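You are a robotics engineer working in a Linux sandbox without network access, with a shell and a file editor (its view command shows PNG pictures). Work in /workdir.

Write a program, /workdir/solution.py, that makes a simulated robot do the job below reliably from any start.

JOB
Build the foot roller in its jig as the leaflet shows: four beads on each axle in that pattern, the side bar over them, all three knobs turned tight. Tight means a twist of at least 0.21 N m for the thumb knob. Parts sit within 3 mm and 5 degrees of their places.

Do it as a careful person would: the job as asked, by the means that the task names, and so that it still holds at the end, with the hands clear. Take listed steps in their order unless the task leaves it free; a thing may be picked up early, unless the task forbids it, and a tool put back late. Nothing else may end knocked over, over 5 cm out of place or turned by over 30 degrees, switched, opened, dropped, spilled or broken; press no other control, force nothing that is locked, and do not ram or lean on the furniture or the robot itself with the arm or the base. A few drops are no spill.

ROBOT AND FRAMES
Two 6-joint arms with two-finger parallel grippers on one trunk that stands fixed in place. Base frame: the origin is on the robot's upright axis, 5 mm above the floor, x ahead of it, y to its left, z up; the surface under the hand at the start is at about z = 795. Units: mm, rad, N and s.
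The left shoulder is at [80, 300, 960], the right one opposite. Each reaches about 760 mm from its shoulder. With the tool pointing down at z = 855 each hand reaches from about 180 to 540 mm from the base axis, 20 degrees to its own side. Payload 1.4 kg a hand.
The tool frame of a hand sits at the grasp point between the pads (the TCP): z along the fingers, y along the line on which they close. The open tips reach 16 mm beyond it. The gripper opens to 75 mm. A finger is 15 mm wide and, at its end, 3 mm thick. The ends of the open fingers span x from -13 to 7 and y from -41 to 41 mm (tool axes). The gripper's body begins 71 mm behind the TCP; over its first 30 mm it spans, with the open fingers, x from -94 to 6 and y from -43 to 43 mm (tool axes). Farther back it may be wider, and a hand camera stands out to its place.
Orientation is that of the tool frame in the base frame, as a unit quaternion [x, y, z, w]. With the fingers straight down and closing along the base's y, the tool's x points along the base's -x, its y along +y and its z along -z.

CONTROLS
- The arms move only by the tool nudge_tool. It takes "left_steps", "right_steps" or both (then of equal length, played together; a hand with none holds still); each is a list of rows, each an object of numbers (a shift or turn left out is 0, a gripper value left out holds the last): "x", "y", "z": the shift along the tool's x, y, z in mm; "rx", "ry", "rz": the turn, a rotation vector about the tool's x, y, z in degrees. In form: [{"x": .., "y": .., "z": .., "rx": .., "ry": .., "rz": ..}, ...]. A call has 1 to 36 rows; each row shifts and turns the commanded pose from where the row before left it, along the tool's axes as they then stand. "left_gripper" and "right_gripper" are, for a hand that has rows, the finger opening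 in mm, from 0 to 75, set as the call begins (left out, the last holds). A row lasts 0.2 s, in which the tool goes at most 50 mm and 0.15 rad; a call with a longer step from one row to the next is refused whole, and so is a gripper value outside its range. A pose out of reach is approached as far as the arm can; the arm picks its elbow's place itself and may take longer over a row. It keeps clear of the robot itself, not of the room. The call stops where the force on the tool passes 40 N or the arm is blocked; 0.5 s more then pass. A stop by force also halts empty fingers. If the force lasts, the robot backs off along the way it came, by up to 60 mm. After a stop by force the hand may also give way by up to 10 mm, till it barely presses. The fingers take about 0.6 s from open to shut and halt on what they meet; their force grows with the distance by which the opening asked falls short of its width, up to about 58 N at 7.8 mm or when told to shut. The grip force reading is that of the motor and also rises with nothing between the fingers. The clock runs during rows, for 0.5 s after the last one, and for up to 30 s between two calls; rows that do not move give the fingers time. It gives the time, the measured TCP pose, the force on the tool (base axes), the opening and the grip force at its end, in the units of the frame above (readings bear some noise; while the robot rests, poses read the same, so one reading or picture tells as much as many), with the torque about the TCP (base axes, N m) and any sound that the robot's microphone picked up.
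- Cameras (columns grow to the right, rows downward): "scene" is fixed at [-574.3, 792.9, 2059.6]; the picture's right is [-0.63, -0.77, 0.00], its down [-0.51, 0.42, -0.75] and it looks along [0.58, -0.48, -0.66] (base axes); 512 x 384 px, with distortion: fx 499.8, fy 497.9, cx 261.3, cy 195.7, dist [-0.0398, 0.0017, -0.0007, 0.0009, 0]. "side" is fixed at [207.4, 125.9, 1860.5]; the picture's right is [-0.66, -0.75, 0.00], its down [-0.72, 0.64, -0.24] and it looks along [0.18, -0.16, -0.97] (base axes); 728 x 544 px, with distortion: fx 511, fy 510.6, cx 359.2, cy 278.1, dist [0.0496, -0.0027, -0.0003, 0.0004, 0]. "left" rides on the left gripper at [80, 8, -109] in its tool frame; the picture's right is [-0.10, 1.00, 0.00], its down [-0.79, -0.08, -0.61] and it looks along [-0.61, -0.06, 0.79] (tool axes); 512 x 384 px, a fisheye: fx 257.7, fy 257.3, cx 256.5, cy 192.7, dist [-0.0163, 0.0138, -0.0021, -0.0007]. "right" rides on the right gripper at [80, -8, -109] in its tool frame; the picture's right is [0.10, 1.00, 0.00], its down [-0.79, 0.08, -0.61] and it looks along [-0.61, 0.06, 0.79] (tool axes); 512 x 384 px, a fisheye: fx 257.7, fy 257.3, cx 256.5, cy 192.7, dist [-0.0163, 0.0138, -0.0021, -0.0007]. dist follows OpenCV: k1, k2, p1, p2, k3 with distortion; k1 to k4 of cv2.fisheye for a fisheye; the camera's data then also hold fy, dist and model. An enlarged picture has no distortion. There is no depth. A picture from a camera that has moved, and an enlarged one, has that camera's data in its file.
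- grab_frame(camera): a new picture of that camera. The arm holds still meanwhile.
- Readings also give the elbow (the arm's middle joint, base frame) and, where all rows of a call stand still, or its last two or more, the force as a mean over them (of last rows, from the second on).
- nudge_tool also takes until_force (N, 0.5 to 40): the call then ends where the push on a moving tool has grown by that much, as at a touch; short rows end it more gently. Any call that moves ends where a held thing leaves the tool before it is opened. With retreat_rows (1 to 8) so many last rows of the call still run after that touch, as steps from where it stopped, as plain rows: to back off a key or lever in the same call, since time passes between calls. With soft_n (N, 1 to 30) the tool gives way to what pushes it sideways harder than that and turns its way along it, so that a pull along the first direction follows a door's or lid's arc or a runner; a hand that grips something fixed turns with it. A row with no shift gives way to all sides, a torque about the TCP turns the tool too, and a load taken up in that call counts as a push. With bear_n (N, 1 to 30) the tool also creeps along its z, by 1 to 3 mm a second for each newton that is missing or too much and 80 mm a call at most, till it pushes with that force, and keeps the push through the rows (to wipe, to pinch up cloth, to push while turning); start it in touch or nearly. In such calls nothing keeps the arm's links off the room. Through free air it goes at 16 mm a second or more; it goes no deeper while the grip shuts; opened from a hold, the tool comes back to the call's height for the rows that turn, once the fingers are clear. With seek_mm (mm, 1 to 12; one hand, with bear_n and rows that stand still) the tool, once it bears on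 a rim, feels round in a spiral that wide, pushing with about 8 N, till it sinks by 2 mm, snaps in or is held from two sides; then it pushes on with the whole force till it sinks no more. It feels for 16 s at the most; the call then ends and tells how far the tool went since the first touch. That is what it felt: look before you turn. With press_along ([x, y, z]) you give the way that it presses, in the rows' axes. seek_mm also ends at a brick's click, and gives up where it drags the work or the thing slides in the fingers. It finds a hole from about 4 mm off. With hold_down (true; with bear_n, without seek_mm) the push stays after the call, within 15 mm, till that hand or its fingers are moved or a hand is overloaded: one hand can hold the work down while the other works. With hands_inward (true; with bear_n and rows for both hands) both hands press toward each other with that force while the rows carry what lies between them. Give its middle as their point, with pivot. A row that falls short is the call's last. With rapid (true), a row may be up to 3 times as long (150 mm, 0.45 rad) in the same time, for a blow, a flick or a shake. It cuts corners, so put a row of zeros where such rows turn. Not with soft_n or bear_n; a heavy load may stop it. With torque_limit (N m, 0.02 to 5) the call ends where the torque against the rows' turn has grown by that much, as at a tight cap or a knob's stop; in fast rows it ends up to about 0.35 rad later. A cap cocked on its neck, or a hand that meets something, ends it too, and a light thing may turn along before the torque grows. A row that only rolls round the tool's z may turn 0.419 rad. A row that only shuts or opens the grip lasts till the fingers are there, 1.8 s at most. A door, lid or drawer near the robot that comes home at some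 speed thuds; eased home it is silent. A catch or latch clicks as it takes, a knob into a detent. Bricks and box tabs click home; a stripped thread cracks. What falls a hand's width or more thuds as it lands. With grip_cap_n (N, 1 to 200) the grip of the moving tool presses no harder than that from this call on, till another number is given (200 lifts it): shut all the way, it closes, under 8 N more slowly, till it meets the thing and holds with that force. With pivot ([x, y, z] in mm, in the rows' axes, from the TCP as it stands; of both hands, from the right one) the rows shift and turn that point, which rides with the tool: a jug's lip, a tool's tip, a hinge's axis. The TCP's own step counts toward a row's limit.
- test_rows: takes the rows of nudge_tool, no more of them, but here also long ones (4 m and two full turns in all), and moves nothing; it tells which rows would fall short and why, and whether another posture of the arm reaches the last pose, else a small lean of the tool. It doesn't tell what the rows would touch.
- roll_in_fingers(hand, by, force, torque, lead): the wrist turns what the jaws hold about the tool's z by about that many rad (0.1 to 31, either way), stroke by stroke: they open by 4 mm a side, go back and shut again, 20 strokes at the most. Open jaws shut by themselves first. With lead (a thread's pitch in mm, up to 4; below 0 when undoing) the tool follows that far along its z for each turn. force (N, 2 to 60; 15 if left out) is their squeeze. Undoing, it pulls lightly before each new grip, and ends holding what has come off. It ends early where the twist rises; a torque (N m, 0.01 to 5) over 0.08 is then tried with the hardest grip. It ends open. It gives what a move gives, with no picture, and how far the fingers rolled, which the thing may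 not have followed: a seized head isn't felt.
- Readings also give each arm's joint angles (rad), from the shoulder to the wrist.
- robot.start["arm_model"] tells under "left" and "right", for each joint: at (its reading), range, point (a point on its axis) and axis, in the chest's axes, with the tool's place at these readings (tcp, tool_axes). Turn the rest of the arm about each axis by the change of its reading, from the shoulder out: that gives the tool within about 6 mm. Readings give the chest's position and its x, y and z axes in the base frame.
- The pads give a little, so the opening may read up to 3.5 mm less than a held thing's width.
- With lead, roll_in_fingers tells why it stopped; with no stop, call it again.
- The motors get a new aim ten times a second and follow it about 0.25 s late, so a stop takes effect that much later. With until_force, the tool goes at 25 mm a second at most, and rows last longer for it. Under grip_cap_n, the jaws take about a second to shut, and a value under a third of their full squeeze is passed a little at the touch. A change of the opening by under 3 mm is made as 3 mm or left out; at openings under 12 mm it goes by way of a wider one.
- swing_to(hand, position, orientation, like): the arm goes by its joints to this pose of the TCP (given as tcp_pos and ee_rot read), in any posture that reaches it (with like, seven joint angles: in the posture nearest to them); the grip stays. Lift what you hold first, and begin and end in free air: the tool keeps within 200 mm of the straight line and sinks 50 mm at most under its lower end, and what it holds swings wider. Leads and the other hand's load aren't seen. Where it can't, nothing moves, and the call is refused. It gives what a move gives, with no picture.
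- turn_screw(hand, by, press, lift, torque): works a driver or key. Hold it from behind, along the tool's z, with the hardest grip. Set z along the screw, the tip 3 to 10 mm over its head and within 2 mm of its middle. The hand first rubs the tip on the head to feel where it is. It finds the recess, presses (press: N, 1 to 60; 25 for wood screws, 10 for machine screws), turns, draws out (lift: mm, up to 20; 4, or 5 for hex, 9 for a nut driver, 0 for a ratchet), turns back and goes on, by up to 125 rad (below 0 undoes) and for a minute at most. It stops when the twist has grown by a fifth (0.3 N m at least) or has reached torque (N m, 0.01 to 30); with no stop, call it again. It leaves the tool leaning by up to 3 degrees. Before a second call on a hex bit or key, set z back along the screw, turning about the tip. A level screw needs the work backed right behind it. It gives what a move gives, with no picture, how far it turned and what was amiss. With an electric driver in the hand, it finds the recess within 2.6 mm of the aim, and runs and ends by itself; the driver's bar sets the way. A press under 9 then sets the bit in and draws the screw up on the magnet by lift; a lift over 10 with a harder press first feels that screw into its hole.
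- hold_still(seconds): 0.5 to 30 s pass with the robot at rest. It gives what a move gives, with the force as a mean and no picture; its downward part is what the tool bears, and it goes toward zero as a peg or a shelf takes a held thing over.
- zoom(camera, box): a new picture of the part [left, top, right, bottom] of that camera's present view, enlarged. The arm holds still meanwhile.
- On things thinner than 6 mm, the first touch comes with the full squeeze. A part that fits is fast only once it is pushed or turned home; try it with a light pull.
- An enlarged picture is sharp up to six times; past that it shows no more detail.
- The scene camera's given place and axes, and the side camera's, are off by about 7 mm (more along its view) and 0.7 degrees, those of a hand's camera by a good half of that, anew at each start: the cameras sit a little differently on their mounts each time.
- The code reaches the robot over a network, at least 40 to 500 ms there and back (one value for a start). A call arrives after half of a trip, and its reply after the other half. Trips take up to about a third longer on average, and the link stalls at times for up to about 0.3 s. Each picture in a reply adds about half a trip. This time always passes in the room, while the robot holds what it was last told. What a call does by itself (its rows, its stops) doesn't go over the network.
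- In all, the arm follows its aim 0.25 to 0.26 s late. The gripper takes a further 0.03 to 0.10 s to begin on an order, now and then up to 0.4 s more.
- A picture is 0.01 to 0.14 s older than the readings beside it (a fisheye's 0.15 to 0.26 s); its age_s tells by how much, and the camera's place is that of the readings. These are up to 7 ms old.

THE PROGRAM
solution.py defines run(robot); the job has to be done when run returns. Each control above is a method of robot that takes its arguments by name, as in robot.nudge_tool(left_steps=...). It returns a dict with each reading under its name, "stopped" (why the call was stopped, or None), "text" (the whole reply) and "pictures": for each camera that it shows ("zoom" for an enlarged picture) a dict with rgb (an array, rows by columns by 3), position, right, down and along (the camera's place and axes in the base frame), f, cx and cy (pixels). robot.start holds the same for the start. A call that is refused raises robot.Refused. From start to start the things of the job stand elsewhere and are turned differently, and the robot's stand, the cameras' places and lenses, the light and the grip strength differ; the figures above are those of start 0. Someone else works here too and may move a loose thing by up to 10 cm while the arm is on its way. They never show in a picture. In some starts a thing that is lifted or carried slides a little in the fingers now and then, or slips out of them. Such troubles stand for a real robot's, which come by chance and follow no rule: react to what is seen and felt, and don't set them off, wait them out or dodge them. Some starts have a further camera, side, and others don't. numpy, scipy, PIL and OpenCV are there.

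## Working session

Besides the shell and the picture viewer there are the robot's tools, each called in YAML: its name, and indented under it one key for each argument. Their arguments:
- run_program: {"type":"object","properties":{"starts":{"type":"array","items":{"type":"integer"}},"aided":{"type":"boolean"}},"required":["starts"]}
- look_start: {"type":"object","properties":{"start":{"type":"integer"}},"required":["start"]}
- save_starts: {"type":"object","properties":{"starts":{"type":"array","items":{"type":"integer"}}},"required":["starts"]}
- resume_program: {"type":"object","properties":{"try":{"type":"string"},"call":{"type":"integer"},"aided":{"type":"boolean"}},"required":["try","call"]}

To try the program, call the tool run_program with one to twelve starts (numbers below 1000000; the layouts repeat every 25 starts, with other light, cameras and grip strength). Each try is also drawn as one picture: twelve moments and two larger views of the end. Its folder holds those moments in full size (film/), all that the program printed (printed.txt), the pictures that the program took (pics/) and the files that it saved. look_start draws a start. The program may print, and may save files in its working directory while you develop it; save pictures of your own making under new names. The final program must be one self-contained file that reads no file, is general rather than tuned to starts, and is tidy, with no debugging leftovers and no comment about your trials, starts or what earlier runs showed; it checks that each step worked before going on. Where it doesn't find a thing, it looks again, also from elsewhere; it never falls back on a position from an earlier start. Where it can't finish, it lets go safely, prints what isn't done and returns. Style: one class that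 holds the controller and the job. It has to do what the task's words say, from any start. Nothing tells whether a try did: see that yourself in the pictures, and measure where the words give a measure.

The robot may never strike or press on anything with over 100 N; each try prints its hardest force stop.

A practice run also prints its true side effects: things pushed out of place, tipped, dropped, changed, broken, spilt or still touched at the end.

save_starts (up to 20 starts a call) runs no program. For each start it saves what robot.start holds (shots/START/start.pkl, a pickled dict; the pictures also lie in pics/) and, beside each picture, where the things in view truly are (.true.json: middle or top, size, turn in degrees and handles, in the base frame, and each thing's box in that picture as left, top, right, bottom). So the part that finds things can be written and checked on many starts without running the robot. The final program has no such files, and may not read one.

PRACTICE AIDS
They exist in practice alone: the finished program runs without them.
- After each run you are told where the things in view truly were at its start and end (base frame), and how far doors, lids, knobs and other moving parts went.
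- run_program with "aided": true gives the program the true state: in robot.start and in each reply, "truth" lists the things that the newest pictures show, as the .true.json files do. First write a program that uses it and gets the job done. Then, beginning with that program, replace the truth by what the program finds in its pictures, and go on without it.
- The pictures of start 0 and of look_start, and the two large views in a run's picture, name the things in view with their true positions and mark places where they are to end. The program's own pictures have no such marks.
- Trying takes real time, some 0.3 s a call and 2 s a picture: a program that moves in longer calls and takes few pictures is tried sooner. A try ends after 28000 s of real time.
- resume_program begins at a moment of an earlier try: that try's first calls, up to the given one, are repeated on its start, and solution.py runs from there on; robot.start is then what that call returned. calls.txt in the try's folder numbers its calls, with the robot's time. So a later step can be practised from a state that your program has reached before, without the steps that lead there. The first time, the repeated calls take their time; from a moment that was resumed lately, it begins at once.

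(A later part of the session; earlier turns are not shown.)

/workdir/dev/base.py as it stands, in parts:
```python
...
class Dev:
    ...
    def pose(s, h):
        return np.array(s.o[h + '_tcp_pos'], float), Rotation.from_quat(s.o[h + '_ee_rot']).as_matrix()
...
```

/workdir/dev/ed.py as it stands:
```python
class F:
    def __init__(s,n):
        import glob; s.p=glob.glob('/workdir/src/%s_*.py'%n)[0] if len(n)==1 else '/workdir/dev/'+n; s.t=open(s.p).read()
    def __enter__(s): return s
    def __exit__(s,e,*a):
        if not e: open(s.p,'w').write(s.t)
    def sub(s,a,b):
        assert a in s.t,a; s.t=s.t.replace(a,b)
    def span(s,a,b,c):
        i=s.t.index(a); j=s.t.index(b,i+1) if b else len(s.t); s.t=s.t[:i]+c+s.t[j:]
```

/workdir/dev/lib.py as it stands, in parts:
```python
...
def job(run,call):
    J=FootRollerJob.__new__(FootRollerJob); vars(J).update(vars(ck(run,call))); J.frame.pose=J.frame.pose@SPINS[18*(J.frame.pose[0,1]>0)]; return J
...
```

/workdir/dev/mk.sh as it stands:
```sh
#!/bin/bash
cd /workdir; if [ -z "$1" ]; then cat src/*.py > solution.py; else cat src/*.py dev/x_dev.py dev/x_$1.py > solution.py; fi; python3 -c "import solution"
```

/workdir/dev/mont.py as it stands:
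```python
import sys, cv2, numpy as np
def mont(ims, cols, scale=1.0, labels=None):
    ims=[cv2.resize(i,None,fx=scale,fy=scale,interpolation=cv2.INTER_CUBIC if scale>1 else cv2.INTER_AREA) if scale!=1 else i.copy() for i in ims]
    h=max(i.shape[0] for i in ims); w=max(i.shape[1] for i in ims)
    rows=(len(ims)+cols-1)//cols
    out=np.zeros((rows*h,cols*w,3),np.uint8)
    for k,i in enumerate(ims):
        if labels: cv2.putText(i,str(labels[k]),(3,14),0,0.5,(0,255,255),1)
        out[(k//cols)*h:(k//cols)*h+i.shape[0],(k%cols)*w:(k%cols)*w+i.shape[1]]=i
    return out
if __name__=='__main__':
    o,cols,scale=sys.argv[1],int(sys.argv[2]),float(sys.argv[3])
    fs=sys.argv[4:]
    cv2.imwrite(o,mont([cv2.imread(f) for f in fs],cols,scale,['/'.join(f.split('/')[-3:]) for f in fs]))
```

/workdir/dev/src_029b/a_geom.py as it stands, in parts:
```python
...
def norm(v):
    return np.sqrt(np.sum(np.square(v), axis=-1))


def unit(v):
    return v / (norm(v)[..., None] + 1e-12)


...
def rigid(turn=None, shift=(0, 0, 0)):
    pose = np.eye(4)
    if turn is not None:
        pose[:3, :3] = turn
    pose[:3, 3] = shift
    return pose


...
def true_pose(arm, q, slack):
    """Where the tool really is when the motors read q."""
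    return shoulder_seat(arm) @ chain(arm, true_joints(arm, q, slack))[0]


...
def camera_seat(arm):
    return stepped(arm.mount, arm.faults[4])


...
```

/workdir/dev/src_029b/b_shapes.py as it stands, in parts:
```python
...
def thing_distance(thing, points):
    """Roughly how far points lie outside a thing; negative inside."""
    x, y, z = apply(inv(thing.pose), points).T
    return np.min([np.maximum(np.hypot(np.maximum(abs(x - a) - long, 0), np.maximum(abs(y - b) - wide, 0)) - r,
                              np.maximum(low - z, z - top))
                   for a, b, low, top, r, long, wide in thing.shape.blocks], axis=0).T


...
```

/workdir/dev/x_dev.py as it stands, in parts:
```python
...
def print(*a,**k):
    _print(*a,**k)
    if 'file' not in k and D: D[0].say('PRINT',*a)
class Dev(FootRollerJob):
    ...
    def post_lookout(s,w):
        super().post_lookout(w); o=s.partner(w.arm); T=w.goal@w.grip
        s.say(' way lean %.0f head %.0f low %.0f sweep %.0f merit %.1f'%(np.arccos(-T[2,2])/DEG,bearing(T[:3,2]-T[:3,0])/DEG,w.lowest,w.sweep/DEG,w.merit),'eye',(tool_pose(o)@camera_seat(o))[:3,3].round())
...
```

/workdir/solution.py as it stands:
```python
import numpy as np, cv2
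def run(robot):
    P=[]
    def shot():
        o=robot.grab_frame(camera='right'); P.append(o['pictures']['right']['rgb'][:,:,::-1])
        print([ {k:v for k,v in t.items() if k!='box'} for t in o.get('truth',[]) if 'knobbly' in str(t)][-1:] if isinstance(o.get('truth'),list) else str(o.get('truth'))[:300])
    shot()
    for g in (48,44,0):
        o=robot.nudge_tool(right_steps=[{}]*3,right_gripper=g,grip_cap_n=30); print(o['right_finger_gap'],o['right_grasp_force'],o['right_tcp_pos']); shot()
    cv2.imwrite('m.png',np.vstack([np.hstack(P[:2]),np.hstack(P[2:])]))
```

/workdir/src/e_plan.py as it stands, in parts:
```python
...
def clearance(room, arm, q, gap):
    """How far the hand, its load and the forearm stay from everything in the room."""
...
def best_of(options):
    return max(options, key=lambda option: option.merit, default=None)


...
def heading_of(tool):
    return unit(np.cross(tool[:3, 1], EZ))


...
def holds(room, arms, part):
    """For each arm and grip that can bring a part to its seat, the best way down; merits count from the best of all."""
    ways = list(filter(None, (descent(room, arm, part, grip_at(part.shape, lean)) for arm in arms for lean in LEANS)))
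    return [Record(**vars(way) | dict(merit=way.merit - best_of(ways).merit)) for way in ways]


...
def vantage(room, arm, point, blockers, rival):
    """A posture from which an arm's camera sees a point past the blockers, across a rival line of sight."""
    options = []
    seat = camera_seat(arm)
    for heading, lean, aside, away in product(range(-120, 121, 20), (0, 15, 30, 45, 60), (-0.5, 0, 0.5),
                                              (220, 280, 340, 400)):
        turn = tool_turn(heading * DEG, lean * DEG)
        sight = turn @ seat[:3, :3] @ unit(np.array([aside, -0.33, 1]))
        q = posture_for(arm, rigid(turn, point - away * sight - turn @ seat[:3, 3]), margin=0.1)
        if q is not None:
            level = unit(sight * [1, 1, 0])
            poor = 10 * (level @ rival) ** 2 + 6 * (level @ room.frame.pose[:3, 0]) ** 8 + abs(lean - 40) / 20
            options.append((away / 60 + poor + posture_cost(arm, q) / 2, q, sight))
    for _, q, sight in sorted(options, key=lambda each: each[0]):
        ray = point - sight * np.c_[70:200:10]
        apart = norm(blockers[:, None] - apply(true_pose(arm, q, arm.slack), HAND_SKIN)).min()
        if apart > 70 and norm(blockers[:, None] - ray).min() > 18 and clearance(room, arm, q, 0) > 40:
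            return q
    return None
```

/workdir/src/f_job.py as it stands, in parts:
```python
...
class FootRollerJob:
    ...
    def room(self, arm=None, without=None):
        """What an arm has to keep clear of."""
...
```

```bash
cd /workdir/dev && export OMP_NUM_THREADS=1; python3 - <<'E'
from ed import F
with F('e') as f:
    f.sub('''        if apart > 70 and norm(blockers[:, None] - ray).min() > 18 and clearance(room, arm, q, 0) > 40:
            return q
''','''        hidden = norm(blockers[:, None] - ray[3:]).min() < 18 or any(
            thing_distance(thing, ray).min() < 10 for thing in room.things if thing.shape is KNOB)
        if apart > 70 and not hidden and clearance(room, arm, q, 0) > 40:
            return q
''')
    f.sub('np.c_[70:200:10]','np.c_[40:200:10]')
E
cat > t53.py <<'E'
from lib import *
runs={}
for d in sorted(glob.glob('/workdir/runs/02[3789]_*')):
    if glob.glob(d+'/ck_70.pkl'): runs[int(d.split('start')[1])%25]=os.path.basename(d)
for l in map(int,sys.argv[1:]):
    J=job(runs[l],70); J.failed=[]; s=''; J.things=[]
    for a in J.arms: a.joints=a.stations[-1]
    def tr(a,q):
        global s
        if q is a.stations[-1]: s+=' NONE'; return
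        e=(true_pose(a,q,a.slack)@camera_seat(a))[:3,3]-part.pose[:3,3]; h=heading_of(w.goal@w.grip)
        s+='  %s d%.0f el%.0f x%.0f ax%.0f'%(a.name[0],norm(e),np.arcsin(unit(e)[2])/DEG,np.arccos(abs(unit(e*[1,1,0])@h))/DEG,np.arccos(abs(unit(e*[1,1,0])@J.frame.pose[:3,0]))/DEG)
    J.travel=tr
    for shape,x,z in STEPS:
        part=Record(shape=shape,pose=J.frame.pose@rigid(shift=(x,0,z)))
        if shape is KNOB: w=best_of(holds(J.room(),J.arms,part)); J.post_lookout(w)
        J.built.append(part)
    print(l,s,flush=True)
E
timeout 500 python3 t53.py $(seq 1 12) > o1.txt & timeout 500 python3 t53.py $(seq 13 24) > o2.txt; wait; cat o1.txt o2.txt; cat x_j.py
```

```text
1   l d398 el25 x87 ax47  l d339 el11 x88 ax42  l d398 el24 x89 ax59
2   l d398 el25 x88 ax42  l d398 el25 x88 ax42  l d398 el25 x88 ax42
3   l d339 el11 x88 ax42  l d339 el11 x88 ax42  l d338 el24 x80 ax40
4   l d339 el11 x89 ax49  l d398 el20 x88 ax42  l d339 el11 x89 ax69
5   l d398 el21 x85 ax55  l d338 el24 x80 ax40  l d398 el21 x85 ax55
6   l d398 el25 x88 ax42  l d398 el25 x88 ax42  l d398 el25 x88 ax42
7   l d398 el24 x87 ax43  l d398 el24 x87 ax43  l d398 el25 x89 ax51
8   l d398 el24 x89 ax39  l d339 el11 x88 ax42  l d398 el21 x85 ax55
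9   l d398 el20 x89 ax41  l d398 el24 x84 ax46  l d338 el24 x76 ax46
10   l d398 el24 x89 ax61  l d398 el25 x89 ax49  l d339 el11 x83 ax63
11   l d338 el25 x79 ax39  l d339 el11 x89 ax41  l d398 el21 x84 ax54
12   l d398 el21 x89 ax59  l d398 el21 x89 ax59  r d338 el24 x34 ax36
13   l d339 el11 x90 ax40  l d339 el11 x90 ax40  l d398 el21 x87 ax53
14   l d339 el10 x89 ax41  l d339 el10 x89 ax41  l d338 el24 x78 ax38
15   l d339 el11 x87 ax43  l d339 el11 x87 ax43  l d338 el24 x81 ax41
16   l d398 el21 x89 ax41  l d398 el24 x85 ax45  l d339 el11 x88 ax48
17   l d398 el24 x88 ax42  l d398 el24 x88 ax42  l d398 el25 x90 ax50
18   l d339 el11 x87 ax43  l d339 el11 x87 ax43  l d339 el11 x87 ax43
19   l d398 el20 x88 ax42  l d398 el20 x88 ax42  l d398 el20 x88 ax42
20   l d339 el11 x87 ax43  l d339 el11 x87 ax43  l d398 el24 x89 ax41
21   l d339 el11 x88 ax48  l d398 el20 x89 ax41  l d339 el11 x88 ax68
22   l d398 el25 x86 ax64  l d398 el20 x89 ax51  l d399 el20 x89 ax71
23   l d398 el21 x89 ax51  l d398 el21 x89 ax51  l d399 el10 x86 ax64
24   l d339 el11 x89 ax41  l d339 el11 x89 ax41  l d398 el24 x89 ax39
def main(d):
    d.build(); d.say('END t=%.0f'%(time.time()-d.t0))
```

```bash
cd /workdir && dev/mk.sh j
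```

```text
(no output)
```

run_program:
  starts: [50,51,52,53,54,55,56,58,62,66,69,73]

```text
start 50: the program ran to its end; ended at 2179 s after 926 calls; force stops 0; side effects: none; picture: runs/031_start50/film.png
truly, at the start (base frame, mm): grooved roller bead middle [558.0, -206.0, 814.0], turned -113.0 degrees; knobbly roller bead middle [506.0, 197.0, 817.0], turned -85.0 degrees; knobbly roller bead middle [333.0, -276.0, 817.0], turned -88.0 degrees; grooved roller bead middle [271.0, 151.0, 817.0], turned -112.0 degrees; smooth roller bead middle [421.0, 322.0, 808.0], turned -29.0 degrees; grooved roller bead middle [409.0, -342.0, 815.0], turned 134.0 degrees; grooved roller bead middle [269.0, 252.0, 817.0], turned -108.0 degrees; smooth roller bead middle [325.0, -347.0, 814.0], turned -60.0 degrees; grooved roller bead middle [305.0, -188.0, 817.0], turned -21.0 degrees; knobbly roller bead middle [536.0, -316.0, 817.0], turned 11.0 degrees; knobbly roller bead middle [350.0, 104.0, 817.0], turned 116.0 degrees; grooved roller bead middle [346.0, 280.0, 813.0], turned -62.0 degrees; roller side bar middle [368.0, -35.0, 820.0], turned -88.0 degrees; thumb knob middle [284.0, -105.0, 816.0], turned -1.0 degrees; thumb knob middle [418.0, 133.0, 816.0], turned -145.0 degrees; thumb knob middle [281.0, 80.0, 816.0], turned -168.0 degrees
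truly, at the end (base frame, mm): grooved roller bead middle [468.0, -92.0, 833.0], turned -75.0 degrees; knobbly roller bead middle [465.0, 29.0, 859.0], turned -129.0 degrees; knobbly roller bead middle [468.0, -91.0, 859.0], turned -60.0 degrees; grooved roller bead middle [465.0, 29.0, 833.0], turned -93.0 degrees; smooth roller bead middle [466.0, -31.0, 911.0], turned -84.0 degrees; grooved roller bead middle [468.0, -91.0, 911.0], turned -102.0 degrees; grooved roller bead middle [465.0, 29.0, 911.0], turned -94.0 degrees; smooth roller bead middle [466.0, -31.0, 833.0], turned 39.0 degrees; grooved roller bead middle [466.0, -31.0, 859.0], turned 15.0 degrees; knobbly roller bead middle [467.0, -91.0, 885.0], turned 69.0 degrees; knobbly roller bead middle [465.0, 29.0, 885.0], turned 104.0 degrees; grooved roller bead middle [466.0, -31.0, 885.0], turned 153.0 degrees; roller side bar middle [466.0, -32.0, 934.0], turned -89.0 degrees; thumb knob middle [466.0, -31.0, 953.0], turned -48.0 degrees; thumb knob middle [468.0, -91.0, 953.0], turned 176.0 degrees; thumb knob middle [465.0, 29.0, 953.0], turned 137.0 degrees
The foot roller is built and its three knobs are tight.

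start 51: the program ran to its end; ended at 2468 s after 1076 calls; force stops 0; side effects: none; picture: runs/031_start51/film.png
truly, at the start (base frame, mm): grooved roller bead middle [411.0, -191.0, 818.0], turned -89.0 degrees; knobbly roller bead middle [474.0, 114.0, 818.0], turned -156.0 degrees; knobbly roller bead middle [317.0, -299.0, 818.0], turned -48.0 degrees; grooved roller bead middle [554.0, 191.0, 813.0], turned -168.0 degrees; smooth roller bead middle [487.0, 268.0, 818.0], turned -48.0 degrees; grooved roller bead middle [402.0, -338.0, 814.0], turned -41.0 degrees; grooved roller bead middle [410.0, 284.0, 815.0], turned -68.0 degrees; smooth roller bead middle [499.0, -277.0, 818.0], turned 157.0 degrees; grooved roller bead middle [344.0, -204.0, 818.0], turned 35.0 degrees; knobbly roller bead middle [491.0, -189.0, 818.0], turned -89.0 degrees; knobbly roller bead middle [397.0, 118.0, 818.0], turned -176.0 degrees; grooved roller bead middle [339.0, 218.0, 818.0], turned 65.0 degrees; roller side bar middle [370.0, -27.0, 821.0], turned -89.0 degrees; thumb knob middle [256.0, 48.0, 809.0], turned 75.0 degrees; thumb knob middle [278.0, -118.0, 816.0], turned -151.0 degrees; thumb knob middle [304.0, 132.0, 816.0], turned -37.0 degrees
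truly, at the end (base frame, mm): grooved roller bead middle [469.0, -84.0, 834.0], turned -67.0 degrees; knobbly roller bead middle [468.0, 36.0, 886.0], turned -128.0 degrees; knobbly roller bead middle [469.0, -84.0, 886.0], turned -6.0 degrees; grooved roller bead middle [468.0, 36.0, 834.0], turned 150.0 degrees; smooth roller bead middle [468.0, -24.0, 834.0], turned -46.0 degrees; grooved roller bead middle [469.0, -84.0, 912.0], turned 84.0 degrees; grooved roller bead middle [467.0, 36.0, 912.0], turned 148.0 degrees; smooth roller bead middle [468.0, -24.0, 912.0], turned -160.0 degrees; grooved roller bead middle [468.0, -24.0, 860.0], turned 84.0 degrees; knobbly roller bead middle [469.0, -84.0, 860.0], turned -62.0 degrees; knobbly roller bead middle [468.0, 36.0, 860.0], turned 159.0 degrees; grooved roller bead middle [468.0, -24.0, 886.0], turned 4.0 degrees; roller side bar middle [468.0, -25.0, 934.0], turned -90.0 degrees; thumb knob middle [468.0, 36.0, 954.0], turned 96.0 degrees; thumb knob middle [469.0, -24.0, 954.0], turned 169.0 degrees; thumb knob middle [469.0, -84.0, 954.0], turned -91.0 degrees
The foot roller is built and its three knobs are tight.

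start 52: the program ran to its end; ended at 2605 s after 1240 calls; force stops 0; side effects: none; picture: runs/031_start52/film.png
truly, at the start (base frame, mm): grooved roller bead middle [392.0, -250.0, 828.0], turned 37.0 degrees; knobbly roller bead middle [350.0, 71.0, 828.0], turned -25.0 degrees; knobbly roller bead middle [298.0, -381.0, 826.0], turned -155.0 degrees; grooved roller bead middle [270.0, 32.0, 828.0], turned -131.0 degrees; smooth roller bead middle [284.0, 214.0, 819.0], turned -11.0 degrees; grooved roller bead middle [428.0, -369.0, 828.0], turned 153.0 degrees; grooved roller bead middle [390.0, 244.0, 819.0], turned 1.0 degrees; smooth roller bead middle [531.0, -350.0, 828.0], turned 81.0 degrees; grooved roller bead middle [285.0, -246.0, 826.0], turned 148.0 degrees; knobbly roller bead middle [436.0, 79.0, 828.0], turned -17.0 degrees; knobbly roller bead middle [307.0, -131.0, 828.0], turned 136.0 degrees; grooved roller bead middle [472.0, 194.0, 828.0], turned 98.0 degrees; roller side bar middle [374.0, -101.0, 831.0], turned -84.0 degrees; thumb knob middle [308.0, -34.0, 826.0], turned 82.0 degrees; thumb knob middle [542.0, 92.0, 817.0], turned -87.0 degrees; thumb knob middle [330.0, -305.0, 826.0], turned -134.0 degrees
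truly, at the end (base frame, mm): grooved roller bead middle [477.0, -150.0, 844.0], turned 66.0 degrees; knobbly roller bead middle [466.0, -31.0, 870.0], turned -42.0 degrees; knobbly roller bead middle [466.0, -31.0, 896.0], turned 143.0 degrees; grooved roller bead middle [471.0, -91.0, 896.0], turned -131.0 degrees; smooth roller bead middle [471.0, -91.0, 922.0], turned -38.0 degrees; grooved roller bead middle [471.0, -90.0, 870.0], turned -175.0 degrees; grooved roller bead middle [477.0, -150.0, 922.0], turned -16.0 degrees; smooth roller bead middle [472.0, -90.0, 844.0], turned 110.0 degrees; grooved roller bead middle [466.0, -31.0, 922.0], turned 132.0 degrees; knobbly roller bead middle [477.0, -150.0, 896.0], turned -26.0 degrees; knobbly roller bead middle [477.0, -150.0, 870.0], turned 137.0 degrees; grooved roller bead middle [466.0, -30.0, 844.0], turned 67.0 degrees; roller side bar middle [471.0, -90.0, 944.0], turned -85.0 degrees; thumb knob middle [477.0, -150.0, 964.0], turned 43.0 degrees; thumb knob middle [466.0, -31.0, 964.0], turned -84.0 degrees; thumb knob middle [472.0, -90.0, 964.0], turned -107.0 degrees
Looking again, as the fingers missed the smooth bead.
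Looking again, as the side bar left the fingers.
The foot roller is built and its three knobs are tight.

start 53: the program ran to its end; ended at 2291 s after 1070 calls; force stops 0; side effects: none; picture: runs/031_start53/film.png
truly, at the start (base frame, mm): grooved roller bead middle [532.0, -321.0, 814.0], turned 86.0 degrees; knobbly roller bead middle [569.0, -98.0, 810.0], turned -7.0 degrees; knobbly roller bead middle [297.0, -328.0, 814.0], turned 43.0 degrees; grooved roller bead middle [337.0, 130.0, 814.0], turned 175.0 degrees; smooth roller bead middle [408.0, 271.0, 805.0], turned -112.0 degrees; grooved roller bead middle [451.0, -348.0, 814.0], turned 57.0 degrees; grooved roller bead middle [271.0, 180.0, 812.0], turned 111.0 degrees; smooth roller bead middle [363.0, -421.0, 805.0], turned 40.0 degrees; grooved roller bead middle [337.0, -223.0, 814.0], turned -90.0 degrees; knobbly roller bead middle [560.0, -223.0, 812.0], turned 150.0 degrees; knobbly roller bead middle [272.0, 36.0, 812.0], turned 60.0 degrees; grooved roller bead middle [320.0, 250.0, 812.0], turned -180.0 degrees; roller side bar middle [378.0, -58.0, 817.0], turned -90.0 degrees; thumb knob middle [546.0, 49.0, 813.0], turned -102.0 degrees; thumb knob middle [265.0, 104.0, 804.0], turned 9.0 degrees; thumb knob middle [405.0, -191.0, 813.0], turned 178.0 degrees
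truly, at the end (base frame, mm): grooved roller bead middle [476.0, -117.0, 830.0], turned 129.0 degrees; knobbly roller bead middle [477.0, 3.0, 882.0], turned 14.0 degrees; knobbly roller bead middle [477.0, 3.0, 856.0], turned 136.0 degrees; grooved roller bead middle [477.0, 4.0, 830.0], turned 159.0 degrees; smooth roller bead middle [476.0, -57.0, 908.0], turned -126.0 degrees; grooved roller bead middle [477.0, -57.0, 856.0], turned 129.0 degrees; grooved roller bead middle [477.0, 3.0, 908.0], turned 11.0 degrees; smooth roller bead middle [476.0, -56.0, 830.0], turned 72.0 degrees; grooved roller bead middle [476.0, -57.0, 882.0], turned -44.0 degrees; knobbly roller bead middle [476.0, -117.0, 856.0], turned 177.0 degrees; knobbly roller bead middle [476.0, -117.0, 882.0], turned -59.0 degrees; grooved roller bead middle [476.0, -117.0, 908.0], turned 51.0 degrees; roller side bar middle [475.0, -57.0, 931.0], turned -90.0 degrees; thumb knob middle [476.0, 3.0, 950.0], turned 175.0 degrees; thumb knob middle [476.0, -117.0, 950.0], turned -4.0 degrees; thumb knob middle [476.0, -57.0, 950.0], turned 155.0 degrees
Looking again, as the thumb knob lies too far askew in the fingers.
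The foot roller is built and its three knobs are tight.

start 54: the program ran to its end; ended at 2210 s after 1092 calls; force stops 0; side effects: none; picture: runs/031_start54/film.png
truly, at the start (base frame, mm): grooved roller bead middle [558.0, -298.0, 813.0], turned 175.0 degrees; knobbly roller bead middle [573.0, 121.0, 816.0], turned -65.0 degrees; knobbly roller bead middle [339.0, -346.0, 813.0], turned -29.0 degrees; grooved roller bead middle [401.0, 127.0, 816.0], turned -11.0 degrees; smooth roller bead middle [388.0, 246.0, 816.0], turned -112.0 degrees; grooved roller bead middle [414.0, -285.0, 816.0], turned -97.0 degrees; grooved roller bead middle [480.0, 328.0, 807.0], turned -2.0 degrees; smooth roller bead middle [473.0, -327.0, 816.0], turned 39.0 degrees; grooved roller bead middle [315.0, 130.0, 812.0], turned 12.0 degrees; knobbly roller bead middle [554.0, -193.0, 816.0], turned -13.0 degrees; knobbly roller bead middle [493.0, 88.0, 816.0], turned 156.0 degrees; grooved roller bead middle [565.0, 207.0, 816.0], turned 62.0 degrees; roller side bar middle [413.0, -49.0, 819.0], turned 85.0 degrees; thumb knob middle [326.0, 55.0, 815.0], turned 50.0 degrees; thumb knob middle [333.0, -34.0, 815.0], turned -97.0 degrees; thumb knob middle [301.0, -196.0, 815.0], turned 79.0 degrees
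truly, at the end (base frame, mm): grooved roller bead middle [494.0, -113.0, 910.0], turned -151.0 degrees; knobbly roller bead middle [510.0, 6.0, 858.0], turned -93.0 degrees; knobbly roller bead middle [495.0, -113.0, 884.0], turned 94.0 degrees; grooved roller bead middle [511.0, 6.0, 832.0], turned -35.0 degrees; smooth roller bead middle [503.0, -53.0, 832.0], turned -117.0 degrees; grooved roller bead middle [494.0, -112.0, 832.0], turned -60.0 degrees; grooved roller bead middle [503.0, -53.0, 884.0], turned -70.0 degrees; smooth roller bead middle [503.0, -54.0, 910.0], turned 83.0 degrees; grooved roller bead middle [510.0, 6.0, 910.0], turned -80.0 degrees; knobbly roller bead middle [495.0, -112.0, 858.0], turned 37.0 degrees; knobbly roller bead middle [510.0, 6.0, 884.0], turned 178.0 degrees; grooved roller bead middle [503.0, -53.0, 858.0], turned 53.0 degrees; roller side bar middle [502.0, -53.0, 933.0], turned 83.0 degrees; thumb knob middle [510.0, 6.0, 952.0], turned 38.0 degrees; thumb knob middle [502.0, -53.0, 952.0], turned -136.0 degrees; thumb knob middle [495.0, -113.0, 952.0], turned 47.0 degrees
Looking again, as the thumb knob isn't where it was seen.
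The foot roller is built and its three knobs are tight.

start 55: the program ran to its end; ended at 2496 s after 1234 calls; force stops 0; side effects: none; picture: runs/031_start55/film.png
truly, at the start (base frame, mm): grooved roller bead middle [492.0, -212.0, 821.0], turned -90.0 degrees; knobbly roller bead middle [637.0, 105.0, 818.0], turned -80.0 degrees; knobbly roller bead middle [358.0, -333.0, 821.0], turned 84.0 degrees; grooved roller bead middle [413.0, 118.0, 821.0], turned -90.0 degrees; smooth roller bead middle [569.0, 220.0, 821.0], turned 172.0 degrees; grooved roller bead middle [486.0, -393.0, 812.0], turned 105.0 degrees; grooved roller bead middle [538.0, 301.0, 812.0], turned 153.0 degrees; smooth roller bead middle [572.0, -288.0, 821.0], turned -90.0 degrees; grooved roller bead middle [350.0, -227.0, 819.0], turned -73.0 degrees; knobbly roller bead middle [367.0, -115.0, 821.0], turned 108.0 degrees; knobbly roller bead middle [537.0, 119.0, 821.0], turned -150.0 degrees; grooved roller bead middle [355.0, 258.0, 818.0], turned 85.0 degrees; roller side bar middle [455.0, -47.0, 824.0], turned -90.0 degrees; thumb knob middle [347.0, -7.0, 811.0], turned -2.0 degrees; thumb knob middle [347.0, 106.0, 812.0], turned 67.0 degrees; thumb knob middle [495.0, -270.0, 820.0], turned -89.0 degrees
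truly, at the end (base frame, mm): grooved roller bead middle [553.0, -47.0, 889.0], turned -97.0 degrees; knobbly roller bead middle [554.0, 13.0, 889.0], turned -121.0 degrees; knobbly roller bead middle [552.0, -107.0, 889.0], turned 134.0 degrees; grooved roller bead middle [553.0, -107.0, 837.0], turned -92.0 degrees; smooth roller bead middle [553.0, -47.0, 915.0], turned 161.0 degrees; grooved roller bead middle [553.0, -47.0, 863.0], turned 107.0 degrees; grooved roller bead middle [554.0, 13.0, 837.0], turned 111.0 degrees; smooth roller bead middle [553.0, -47.0, 837.0], turned -78.0 degrees; grooved roller bead middle [552.0, -106.0, 915.0], turned -63.0 degrees; knobbly roller bead middle [552.0, -106.0, 863.0], turned 121.0 degrees; knobbly roller bead middle [554.0, 14.0, 863.0], turned 178.0 degrees; grooved roller bead middle [554.0, 13.0, 915.0], turned 44.0 degrees; roller side bar middle [553.0, -46.0, 938.0], turned -91.0 degrees; thumb knob middle [552.0, -107.0, 957.0], turned -3.0 degrees; thumb knob middle [554.0, 13.0, 957.0], turned 34.0 degrees; thumb knob middle [553.0, -47.0, 957.0], turned -73.0 degrees
Looking again, as the grooved bead left the fingers.
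The foot roller is built and its three knobs are tight.

start 56: the program ran to its end; ended at 2216 s after 1033 calls; force stops 0; side effects: none; picture: runs/031_start56/film.png
truly, at the start (base frame, mm): grooved roller bead middle [356.0, -307.0, 829.0], turned 160.0 degrees; knobbly roller bead middle [558.0, -151.0, 825.0], turned 142.0 degrees; knobbly roller bead middle [397.0, -383.0, 829.0], turned -3.0 degrees; grooved roller bead middle [562.0, 138.0, 826.0], turned -14.0 degrees; smooth roller bead middle [271.0, 202.0, 825.0], turned 82.0 degrees; grooved roller bead middle [355.0, -484.0, 820.0], turned -80.0 degrees; grooved roller bead middle [251.0, 127.0, 820.0], turned -92.0 degrees; smooth roller bead middle [264.0, -412.0, 825.0], turned 176.0 degrees; grooved roller bead middle [554.0, -288.0, 824.0], turned -86.0 degrees; knobbly roller bead middle [603.0, -373.0, 820.0], turned 135.0 degrees; knobbly roller bead middle [543.0, -17.0, 829.0], turned -28.0 degrees; grooved roller bead middle [455.0, 250.0, 820.0], turned 86.0 degrees; roller side bar middle [371.0, -107.0, 832.0], turned -92.0 degrees; thumb knob middle [313.0, 1.0, 827.0], turned -135.0 degrees; thumb knob middle [422.0, 75.0, 827.0], turned -114.0 degrees; thumb knob middle [368.0, 27.0, 827.0], turned -18.0 degrees
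truly, at the end (base frame, mm): grooved roller bead middle [467.0, -169.0, 845.0], turned -154.0 degrees; knobbly roller bead middle [466.0, -169.0, 897.0], turned 151.0 degrees; knobbly roller bead middle [467.0, -169.0, 871.0], turned 48.0 degrees; grooved roller bead middle [472.0, -50.0, 845.0], turned -63.0 degrees; smooth roller bead middle [469.0, -109.0, 923.0], turned 6.0 degrees; grooved roller bead middle [469.0, -109.0, 897.0], turned 5.0 degrees; grooved roller bead middle [466.0, -169.0, 923.0], turned 173.0 degrees; smooth roller bead middle [470.0, -109.0, 845.0], turned -67.0 degrees; grooved roller bead middle [469.0, -109.0, 871.0], turned -82.0 degrees; knobbly roller bead middle [472.0, -49.0, 871.0], turned 146.0 degrees; knobbly roller bead middle [472.0, -49.0, 897.0], turned -33.0 degrees; grooved roller bead middle [473.0, -49.0, 923.0], turned 41.0 degrees; roller side bar middle [469.0, -110.0, 945.0], turned -93.0 degrees; thumb knob middle [472.0, -49.0, 965.0], turned -171.0 degrees; thumb knob middle [469.0, -109.0, 965.0], turned -151.0 degrees; thumb knob middle [466.0, -169.0, 965.0], turned -70.0 degrees
Looking again, as the knobbly bead isn't where it was seen.
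The foot roller is built and its three knobs are tight.

start 58: the program ran to its end; ended at 4592 s after 1929 calls; force stops 0; side effects: none; picture: runs/031_start58/film.png
truly, at the start (base frame, mm): grooved roller bead middle [235.0, -99.0, 814.0], turned 42.0 degrees; knobbly roller bead middle [495.0, 165.0, 816.0], turned 92.0 degrees; knobbly roller bead middle [225.0, -243.0, 811.0], turned 49.0 degrees; grooved roller bead middle [258.0, 167.0, 816.0], turned -172.0 degrees; smooth roller bead middle [417.0, 241.0, 816.0], turned -48.0 degrees; grooved roller bead middle [328.0, -328.0, 812.0], turned 148.0 degrees; grooved roller bead middle [271.0, 293.0, 813.0], turned -79.0 degrees; smooth roller bead middle [424.0, -326.0, 812.0], turned 42.0 degrees; grooved roller bead middle [305.0, -183.0, 816.0], turned 100.0 degrees; knobbly roller bead middle [525.0, -242.0, 812.0], turned -86.0 degrees; knobbly roller bead middle [375.0, 151.0, 816.0], turned -90.0 degrees; grooved roller bead middle [349.0, 248.0, 816.0], turned 1.0 degrees; roller side bar middle [338.0, -14.0, 819.0], turned -90.0 degrees; thumb knob middle [501.0, 78.0, 814.0], turned 67.0 degrees; thumb knob middle [409.0, -142.0, 814.0], turned -170.0 degrees; thumb knob middle [224.0, -174.0, 809.0], turned -91.0 degrees
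truly, at the end (base frame, mm): grooved roller bead middle [437.0, 47.0, 910.0], turned 177.0 degrees; knobbly roller bead middle [436.0, -73.0, 884.0], turned 49.0 degrees; knobbly roller bead middle [437.0, 47.0, 884.0], turned 152.0 degrees; grooved roller bead middle [436.0, -13.0, 858.0], turned -173.0 degrees; smooth roller bead middle [436.0, -13.0, 832.0], turned -106.0 degrees; grooved roller bead middle [436.0, -13.0, 884.0], turned -73.0 degrees; grooved roller bead middle [435.0, -73.0, 910.0], turned 156.0 degrees; smooth roller bead middle [435.0, -13.0, 910.0], turned 156.0 degrees; grooved roller bead middle [435.0, -73.0, 832.0], turned 84.0 degrees; knobbly roller bead middle [436.0, -73.0, 858.0], turned -52.0 degrees; knobbly roller bead middle [437.0, 47.0, 858.0], turned -107.0 degrees; grooved roller bead middle [437.0, 47.0, 832.0], turned -31.0 degrees; roller side bar middle [436.0, -13.0, 932.0], turned -90.0 degrees; thumb knob middle [436.0, -73.0, 952.0], turned -7.0 degrees; thumb knob middle [436.0, -13.0, 952.0], turned 121.0 degrees; thumb knob middle [224.0, -174.0, 809.0], turned -91.0 degrees
Looking again, as the thumb knob isn't where it was seen.
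Looking again, as the thumb knob isn't where it was seen.
Looking again, as the thumb knob isn't where it was seen.
Looking again, as the thumb knob isn't where it was seen.
Looking again, as the thumb knob isn't where it was seen.
Looking again, as the thumb knob isn't where it was seen.
Looking again, as the thumb knob isn't where it was seen.
Looking again, as no thumb knob is seen where a hand can take it.
Looking again, as no thumb knob is seen where a hand can take it.
Looking again, as the thumb knob isn't where it was seen.
Not done, as the thumb knob could not be put in its place. Still missing: thumb knob

start 62: the program ran to its end; ended at 2014 s after 1026 calls; force stops 0; side effects: none; picture: runs/031_start62/film.png
truly, at the start (base frame, mm): grooved roller bead middle [444.0, -184.0, 825.0], turned -62.0 degrees; knobbly roller bead middle [636.0, 151.0, 825.0], turned -114.0 degrees; knobbly roller bead middle [475.0, -375.0, 816.0], turned 4.0 degrees; grooved roller bead middle [619.0, 248.0, 825.0], turned 168.0 degrees; smooth roller bead middle [523.0, 417.0, 816.0], turned -18.0 degrees; grooved roller bead middle [469.0, -281.0, 825.0], turned -6.0 degrees; grooved roller bead middle [531.0, 342.0, 816.0], turned -140.0 degrees; smooth roller bead middle [331.0, -213.0, 821.0], turned -137.0 degrees; grooved roller bead middle [381.0, -106.0, 825.0], turned -75.0 degrees; knobbly roller bead middle [630.0, -148.0, 822.0], turned 22.0 degrees; knobbly roller bead middle [505.0, 174.0, 825.0], turned -93.0 degrees; grooved roller bead middle [460.0, 325.0, 821.0], turned 104.0 degrees; roller side bar middle [457.0, 12.0, 828.0], turned -93.0 degrees; thumb knob middle [363.0, 43.0, 823.0], turned 32.0 degrees; thumb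 knob middle [398.0, 155.0, 823.0], turned 52.0 degrees; thumb knob middle [548.0, -171.0, 823.0], turned 64.0 degrees
truly, at the end (base frame, mm): grooved roller bead middle [556.0, 7.0, 867.0], turned -25.0 degrees; knobbly roller bead middle [551.0, -53.0, 893.0], turned -123.0 degrees; knobbly roller bead middle [552.0, -53.0, 867.0], turned 55.0 degrees; grooved roller bead middle [560.0, 67.0, 841.0], turned 121.0 degrees; smooth roller bead middle [556.0, 7.0, 841.0], turned -45.0 degrees; grooved roller bead middle [556.0, 7.0, 893.0], turned 4.0 degrees; grooved roller bead middle [552.0, -53.0, 919.0], turned 179.0 degrees; smooth roller bead middle [556.0, 7.0, 919.0], turned -41.0 degrees; grooved roller bead middle [551.0, -53.0, 841.0], turned -59.0 degrees; knobbly roller bead middle [560.0, 66.0, 893.0], turned 35.0 degrees; knobbly roller bead middle [560.0, 67.0, 867.0], turned -121.0 degrees; grooved roller bead middle [561.0, 67.0, 919.0], turned -25.0 degrees; roller side bar middle [556.0, 7.0, 941.0], turned -94.0 degrees; thumb knob middle [552.0, -53.0, 961.0], turned 1.0 degrees; thumb knob middle [560.0, 67.0, 961.0], turned 38.0 degrees; thumb knob middle [556.0, 7.0, 961.0], turned 72.0 degrees
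The foot roller is built and its three knobs are tight.

start 66: the program ran to its end; ended at 2853 s after 1319 calls; force stops 0; side effects: none; picture: runs/031_start66/film.png
truly, at the start (base frame, mm): grooved roller bead middle [583.0, -416.0, 813.0], turned 113.0 degrees; knobbly roller bead middle [601.0, 58.0, 816.0], turned 12.0 degrees; knobbly roller bead middle [338.0, -391.0, 816.0], turned 41.0 degrees; grooved roller bead middle [343.0, -1.0, 816.0], turned 12.0 degrees; smooth roller bead middle [519.0, 238.0, 807.0], turned -135.0 degrees; grooved roller bead middle [504.0, -410.0, 816.0], turned -98.0 degrees; grooved roller bead middle [397.0, 174.0, 812.0], turned -123.0 degrees; smooth roller bead middle [379.0, -472.0, 807.0], turned 70.0 degrees; grooved roller bead middle [589.0, -324.0, 814.0], turned -16.0 degrees; knobbly roller bead middle [445.0, -314.0, 816.0], turned -173.0 degrees; knobbly roller bead middle [584.0, -13.0, 816.0], turned -38.0 degrees; grooved roller bead middle [426.0, 102.0, 816.0], turned -101.0 degrees; roller side bar middle [424.0, -146.0, 819.0], turned -95.0 degrees; thumb knob middle [361.0, -95.0, 815.0], turned -103.0 degrees; thumb knob middle [331.0, -193.0, 815.0], turned 108.0 degrees; thumb knob middle [603.0, -242.0, 806.0], turned -57.0 degrees
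truly, at the end (base frame, mm): grooved roller bead middle [516.0, -213.0, 832.0], turned 156.0 degrees; knobbly roller bead middle [528.0, -94.0, 858.0], turned -10.0 degrees; knobbly roller bead middle [517.0, -213.0, 884.0], turned 100.0 degrees; grooved roller bead middle [522.0, -154.0, 858.0], turned -35.0 degrees; smooth roller bead middle [523.0, -154.0, 910.0], turned -128.0 degrees; grooved roller bead middle [522.0, -154.0, 884.0], turned -27.0 degrees; grooved roller bead middle [517.0, -213.0, 910.0], turned -160.0 degrees; smooth roller bead middle [522.0, -153.0, 832.0], turned 116.0 degrees; grooved roller bead middle [528.0, -94.0, 910.0], turned -66.0 degrees; knobbly roller bead middle [517.0, -213.0, 858.0], turned -134.0 degrees; knobbly roller bead middle [528.0, -94.0, 884.0], turned -20.0 degrees; grooved roller bead middle [528.0, -94.0, 832.0], turned -123.0 degrees; roller side bar middle [522.0, -154.0, 933.0], turned -96.0 degrees; thumb knob middle [516.0, -213.0, 952.0], turned -129.0 degrees; thumb knob middle [522.0, -154.0, 952.0], turned 97.0 degrees; thumb knob middle [528.0, -94.0, 952.0], turned -103.0 degrees
Looking again, as the grooved bead left the fingers.
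Looking again, as no grooved bead is seen where a hand can take it.
Looking again, as no thumb knob is seen where a hand can take it.
The foot roller is built and its three knobs are tight.

start 69: the program ran to its end; ended at 2852 s after 1416 calls; force stops 3, the hardest at 43 N; side effects: fr frame tipped; fr frame was pushed out of place; picture: runs/031_start69/film.png
truly, at the start (base frame, mm): grooved roller bead middle [417.0, -336.0, 822.0], turned 144.0 degrees; knobbly roller bead middle [511.0, 6.0, 822.0], turned -92.0 degrees; knobbly roller bead middle [300.0, -418.0, 822.0], turned -92.0 degrees; grooved roller bead middle [287.0, -17.0, 822.0], turned -158.0 degrees; smooth roller bead middle [493.0, 78.0, 822.0], turned 85.0 degrees; grooved roller bead middle [398.0, -498.0, 813.0], turned 160.0 degrees; grooved roller bead middle [346.0, 136.0, 822.0], turned -133.0 degrees; smooth roller bead middle [295.0, -530.0, 813.0], turned -173.0 degrees; grooved roller bead middle [255.0, -284.0, 822.0], turned -110.0 degrees; knobbly roller bead middle [525.0, -375.0, 818.0], turned 98.0 degrees; knobbly roller bead middle [419.0, 6.0, 822.0], turned -96.0 degrees; grooved roller bead middle [478.0, 153.0, 818.0], turned -178.0 degrees; roller side bar middle [363.0, -153.0, 825.0], turned -96.0 degrees; thumb knob middle [299.0, -80.0, 821.0], turned -96.0 degrees; thumb knob middle [291.0, -145.0, 821.0], turned -96.0 degrees; thumb knob middle [332.0, -294.0, 821.0], turned -67.0 degrees
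truly, at the end (base frame, mm): grooved roller bead middle [442.0, -231.0, 838.0], turned -81.0 degrees; knobbly roller bead middle [387.0, -121.0, 847.0], turned -76.0 degrees; knobbly roller bead middle [362.0, -128.0, 847.0], turned -73.0 degrees; grooved roller bead middle [402.0, -180.0, 843.0], turned 106.0 degrees; smooth roller bead middle [427.0, -173.0, 842.0], turned 104.0 degrees; grooved roller bead middle [366.0, -251.0, 840.0], turned -76.0 degrees; grooved roller bead middle [412.0, -115.0, 846.0], turned -77.0 degrees; smooth roller bead middle [352.0, -193.0, 843.0], turned -76.0 degrees; grooved roller bead middle [377.0, -186.0, 843.0], turned -72.0 degrees; knobbly roller bead middle [417.0, -237.0, 840.0], turned 105.0 degrees; knobbly roller bead middle [391.0, -244.0, 839.0], turned -75.0 degrees; grooved roller bead middle [337.0, -135.0, 848.0], turned 104.0 degrees; roller side bar middle [330.0, -198.0, 844.0], turned -75.0 degrees; thumb knob middle [312.0, -203.0, 845.0], turned -76.0 degrees; thumb knob middle [293.0, -141.0, 822.0], turned -89.0 degrees; thumb knob middle [321.0, -263.0, 841.0], turned -74.0 degrees
Looking again, as the thumb knob doesn't go on its axle.
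Looking again, as the fingers missed the thumb knob.
Looking again, as the fingers missed the thumb knob.
Looking again, as the fingers missed the thumb knob.
Looking again, as the fingers missed the thumb knob.
Looking again, as the fingers missed the thumb knob.
Not done, as the thumb knob could not be put in its place. Still missing: thumb knob, thumb knob

start 73: the program ran to its end; ended at 2439 s after 1231 calls; force stops 0; side effects: none; picture: runs/031_start73/film.png
truly, at the start (base frame, mm): grooved roller bead middle [530.0, -203.0, 831.0], turned -86.0 degrees; knobbly roller bead middle [647.0, 232.0, 827.0], turned 104.0 degrees; knobbly roller bead middle [454.0, -342.0, 831.0], turned 55.0 degrees; grooved roller bead middle [387.0, 120.0, 831.0], turned 115.0 degrees; smooth roller bead middle [540.0, 219.0, 831.0], turned -107.0 degrees; grooved roller bead middle [516.0, -280.0, 831.0], turned 96.0 degrees; grooved roller bead middle [366.0, 232.0, 831.0], turned -87.0 degrees; smooth roller bead middle [628.0, -303.0, 831.0], turned -25.0 degrees; grooved roller bead middle [390.0, -240.0, 829.0], turned -62.0 degrees; knobbly roller bead middle [679.0, -180.0, 827.0], turned 89.0 degrees; knobbly roller bead middle [650.0, 138.0, 828.0], turned 7.0 degrees; grooved roller bead middle [487.0, 298.0, 822.0], turned -76.0 degrees; roller side bar middle [442.0, -131.0, 826.0], turned -2.0 degrees; thumb knob middle [404.0, 20.0, 829.0], turned -86.0 degrees; thumb knob middle [386.0, -27.0, 829.0], turned 80.0 degrees; thumb knob middle [475.0, 150.0, 829.0], turned 12.0 degrees
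truly, at the end (base frame, mm): grooved roller bead middle [578.0, -35.0, 899.0], turned -118.0 degrees; knobbly roller bead middle [574.0, 25.0, 873.0], turned 48.0 degrees; knobbly roller bead middle [582.0, -94.0, 873.0], turned 104.0 degrees; grooved roller bead middle [578.0, -35.0, 873.0], turned 69.0 degrees; smooth roller bead middle [578.0, -34.0, 925.0], turned -109.0 degrees; grooved roller bead middle [582.0, -94.0, 847.0], turned 131.0 degrees; grooved roller bead middle [574.0, 25.0, 847.0], turned -125.0 degrees; smooth roller bead middle [578.0, -35.0, 847.0], turned -46.0 degrees; grooved roller bead middle [582.0, -94.0, 925.0], turned -25.0 degrees; knobbly roller bead middle [582.0, -95.0, 899.0], turned 123.0 degrees; knobbly roller bead middle [574.0, 25.0, 899.0], turned -44.0 degrees; grooved roller bead middle [574.0, 26.0, 925.0], turned -118.0 degrees; roller side bar middle [433.0, -130.0, 826.0], turned -5.0 degrees; thumb knob middle [404.0, 20.0, 829.0], turned -86.0 degrees; thumb knob middle [386.0, -27.0, 829.0], turned 80.0 degrees; thumb knob middle [475.0, 150.0, 829.0], turned 12.0 degrees
Looking again, as the side bar lies too far askew in the fingers.
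Looking again, as the side bar lies too far askew in the fingers.
Looking again, as the side bar lies too far askew in the fingers.
Looking again, as the side bar lies too far askew in the fingers.
Looking again, as the side bar lies too far askew in the fingers.
Looking again, as the side bar lies too far askew in the fingers.
Not done, as the side bar could not be put in its place. Still missing: side bar, thumb knob, thumb knob, thumb knob
```

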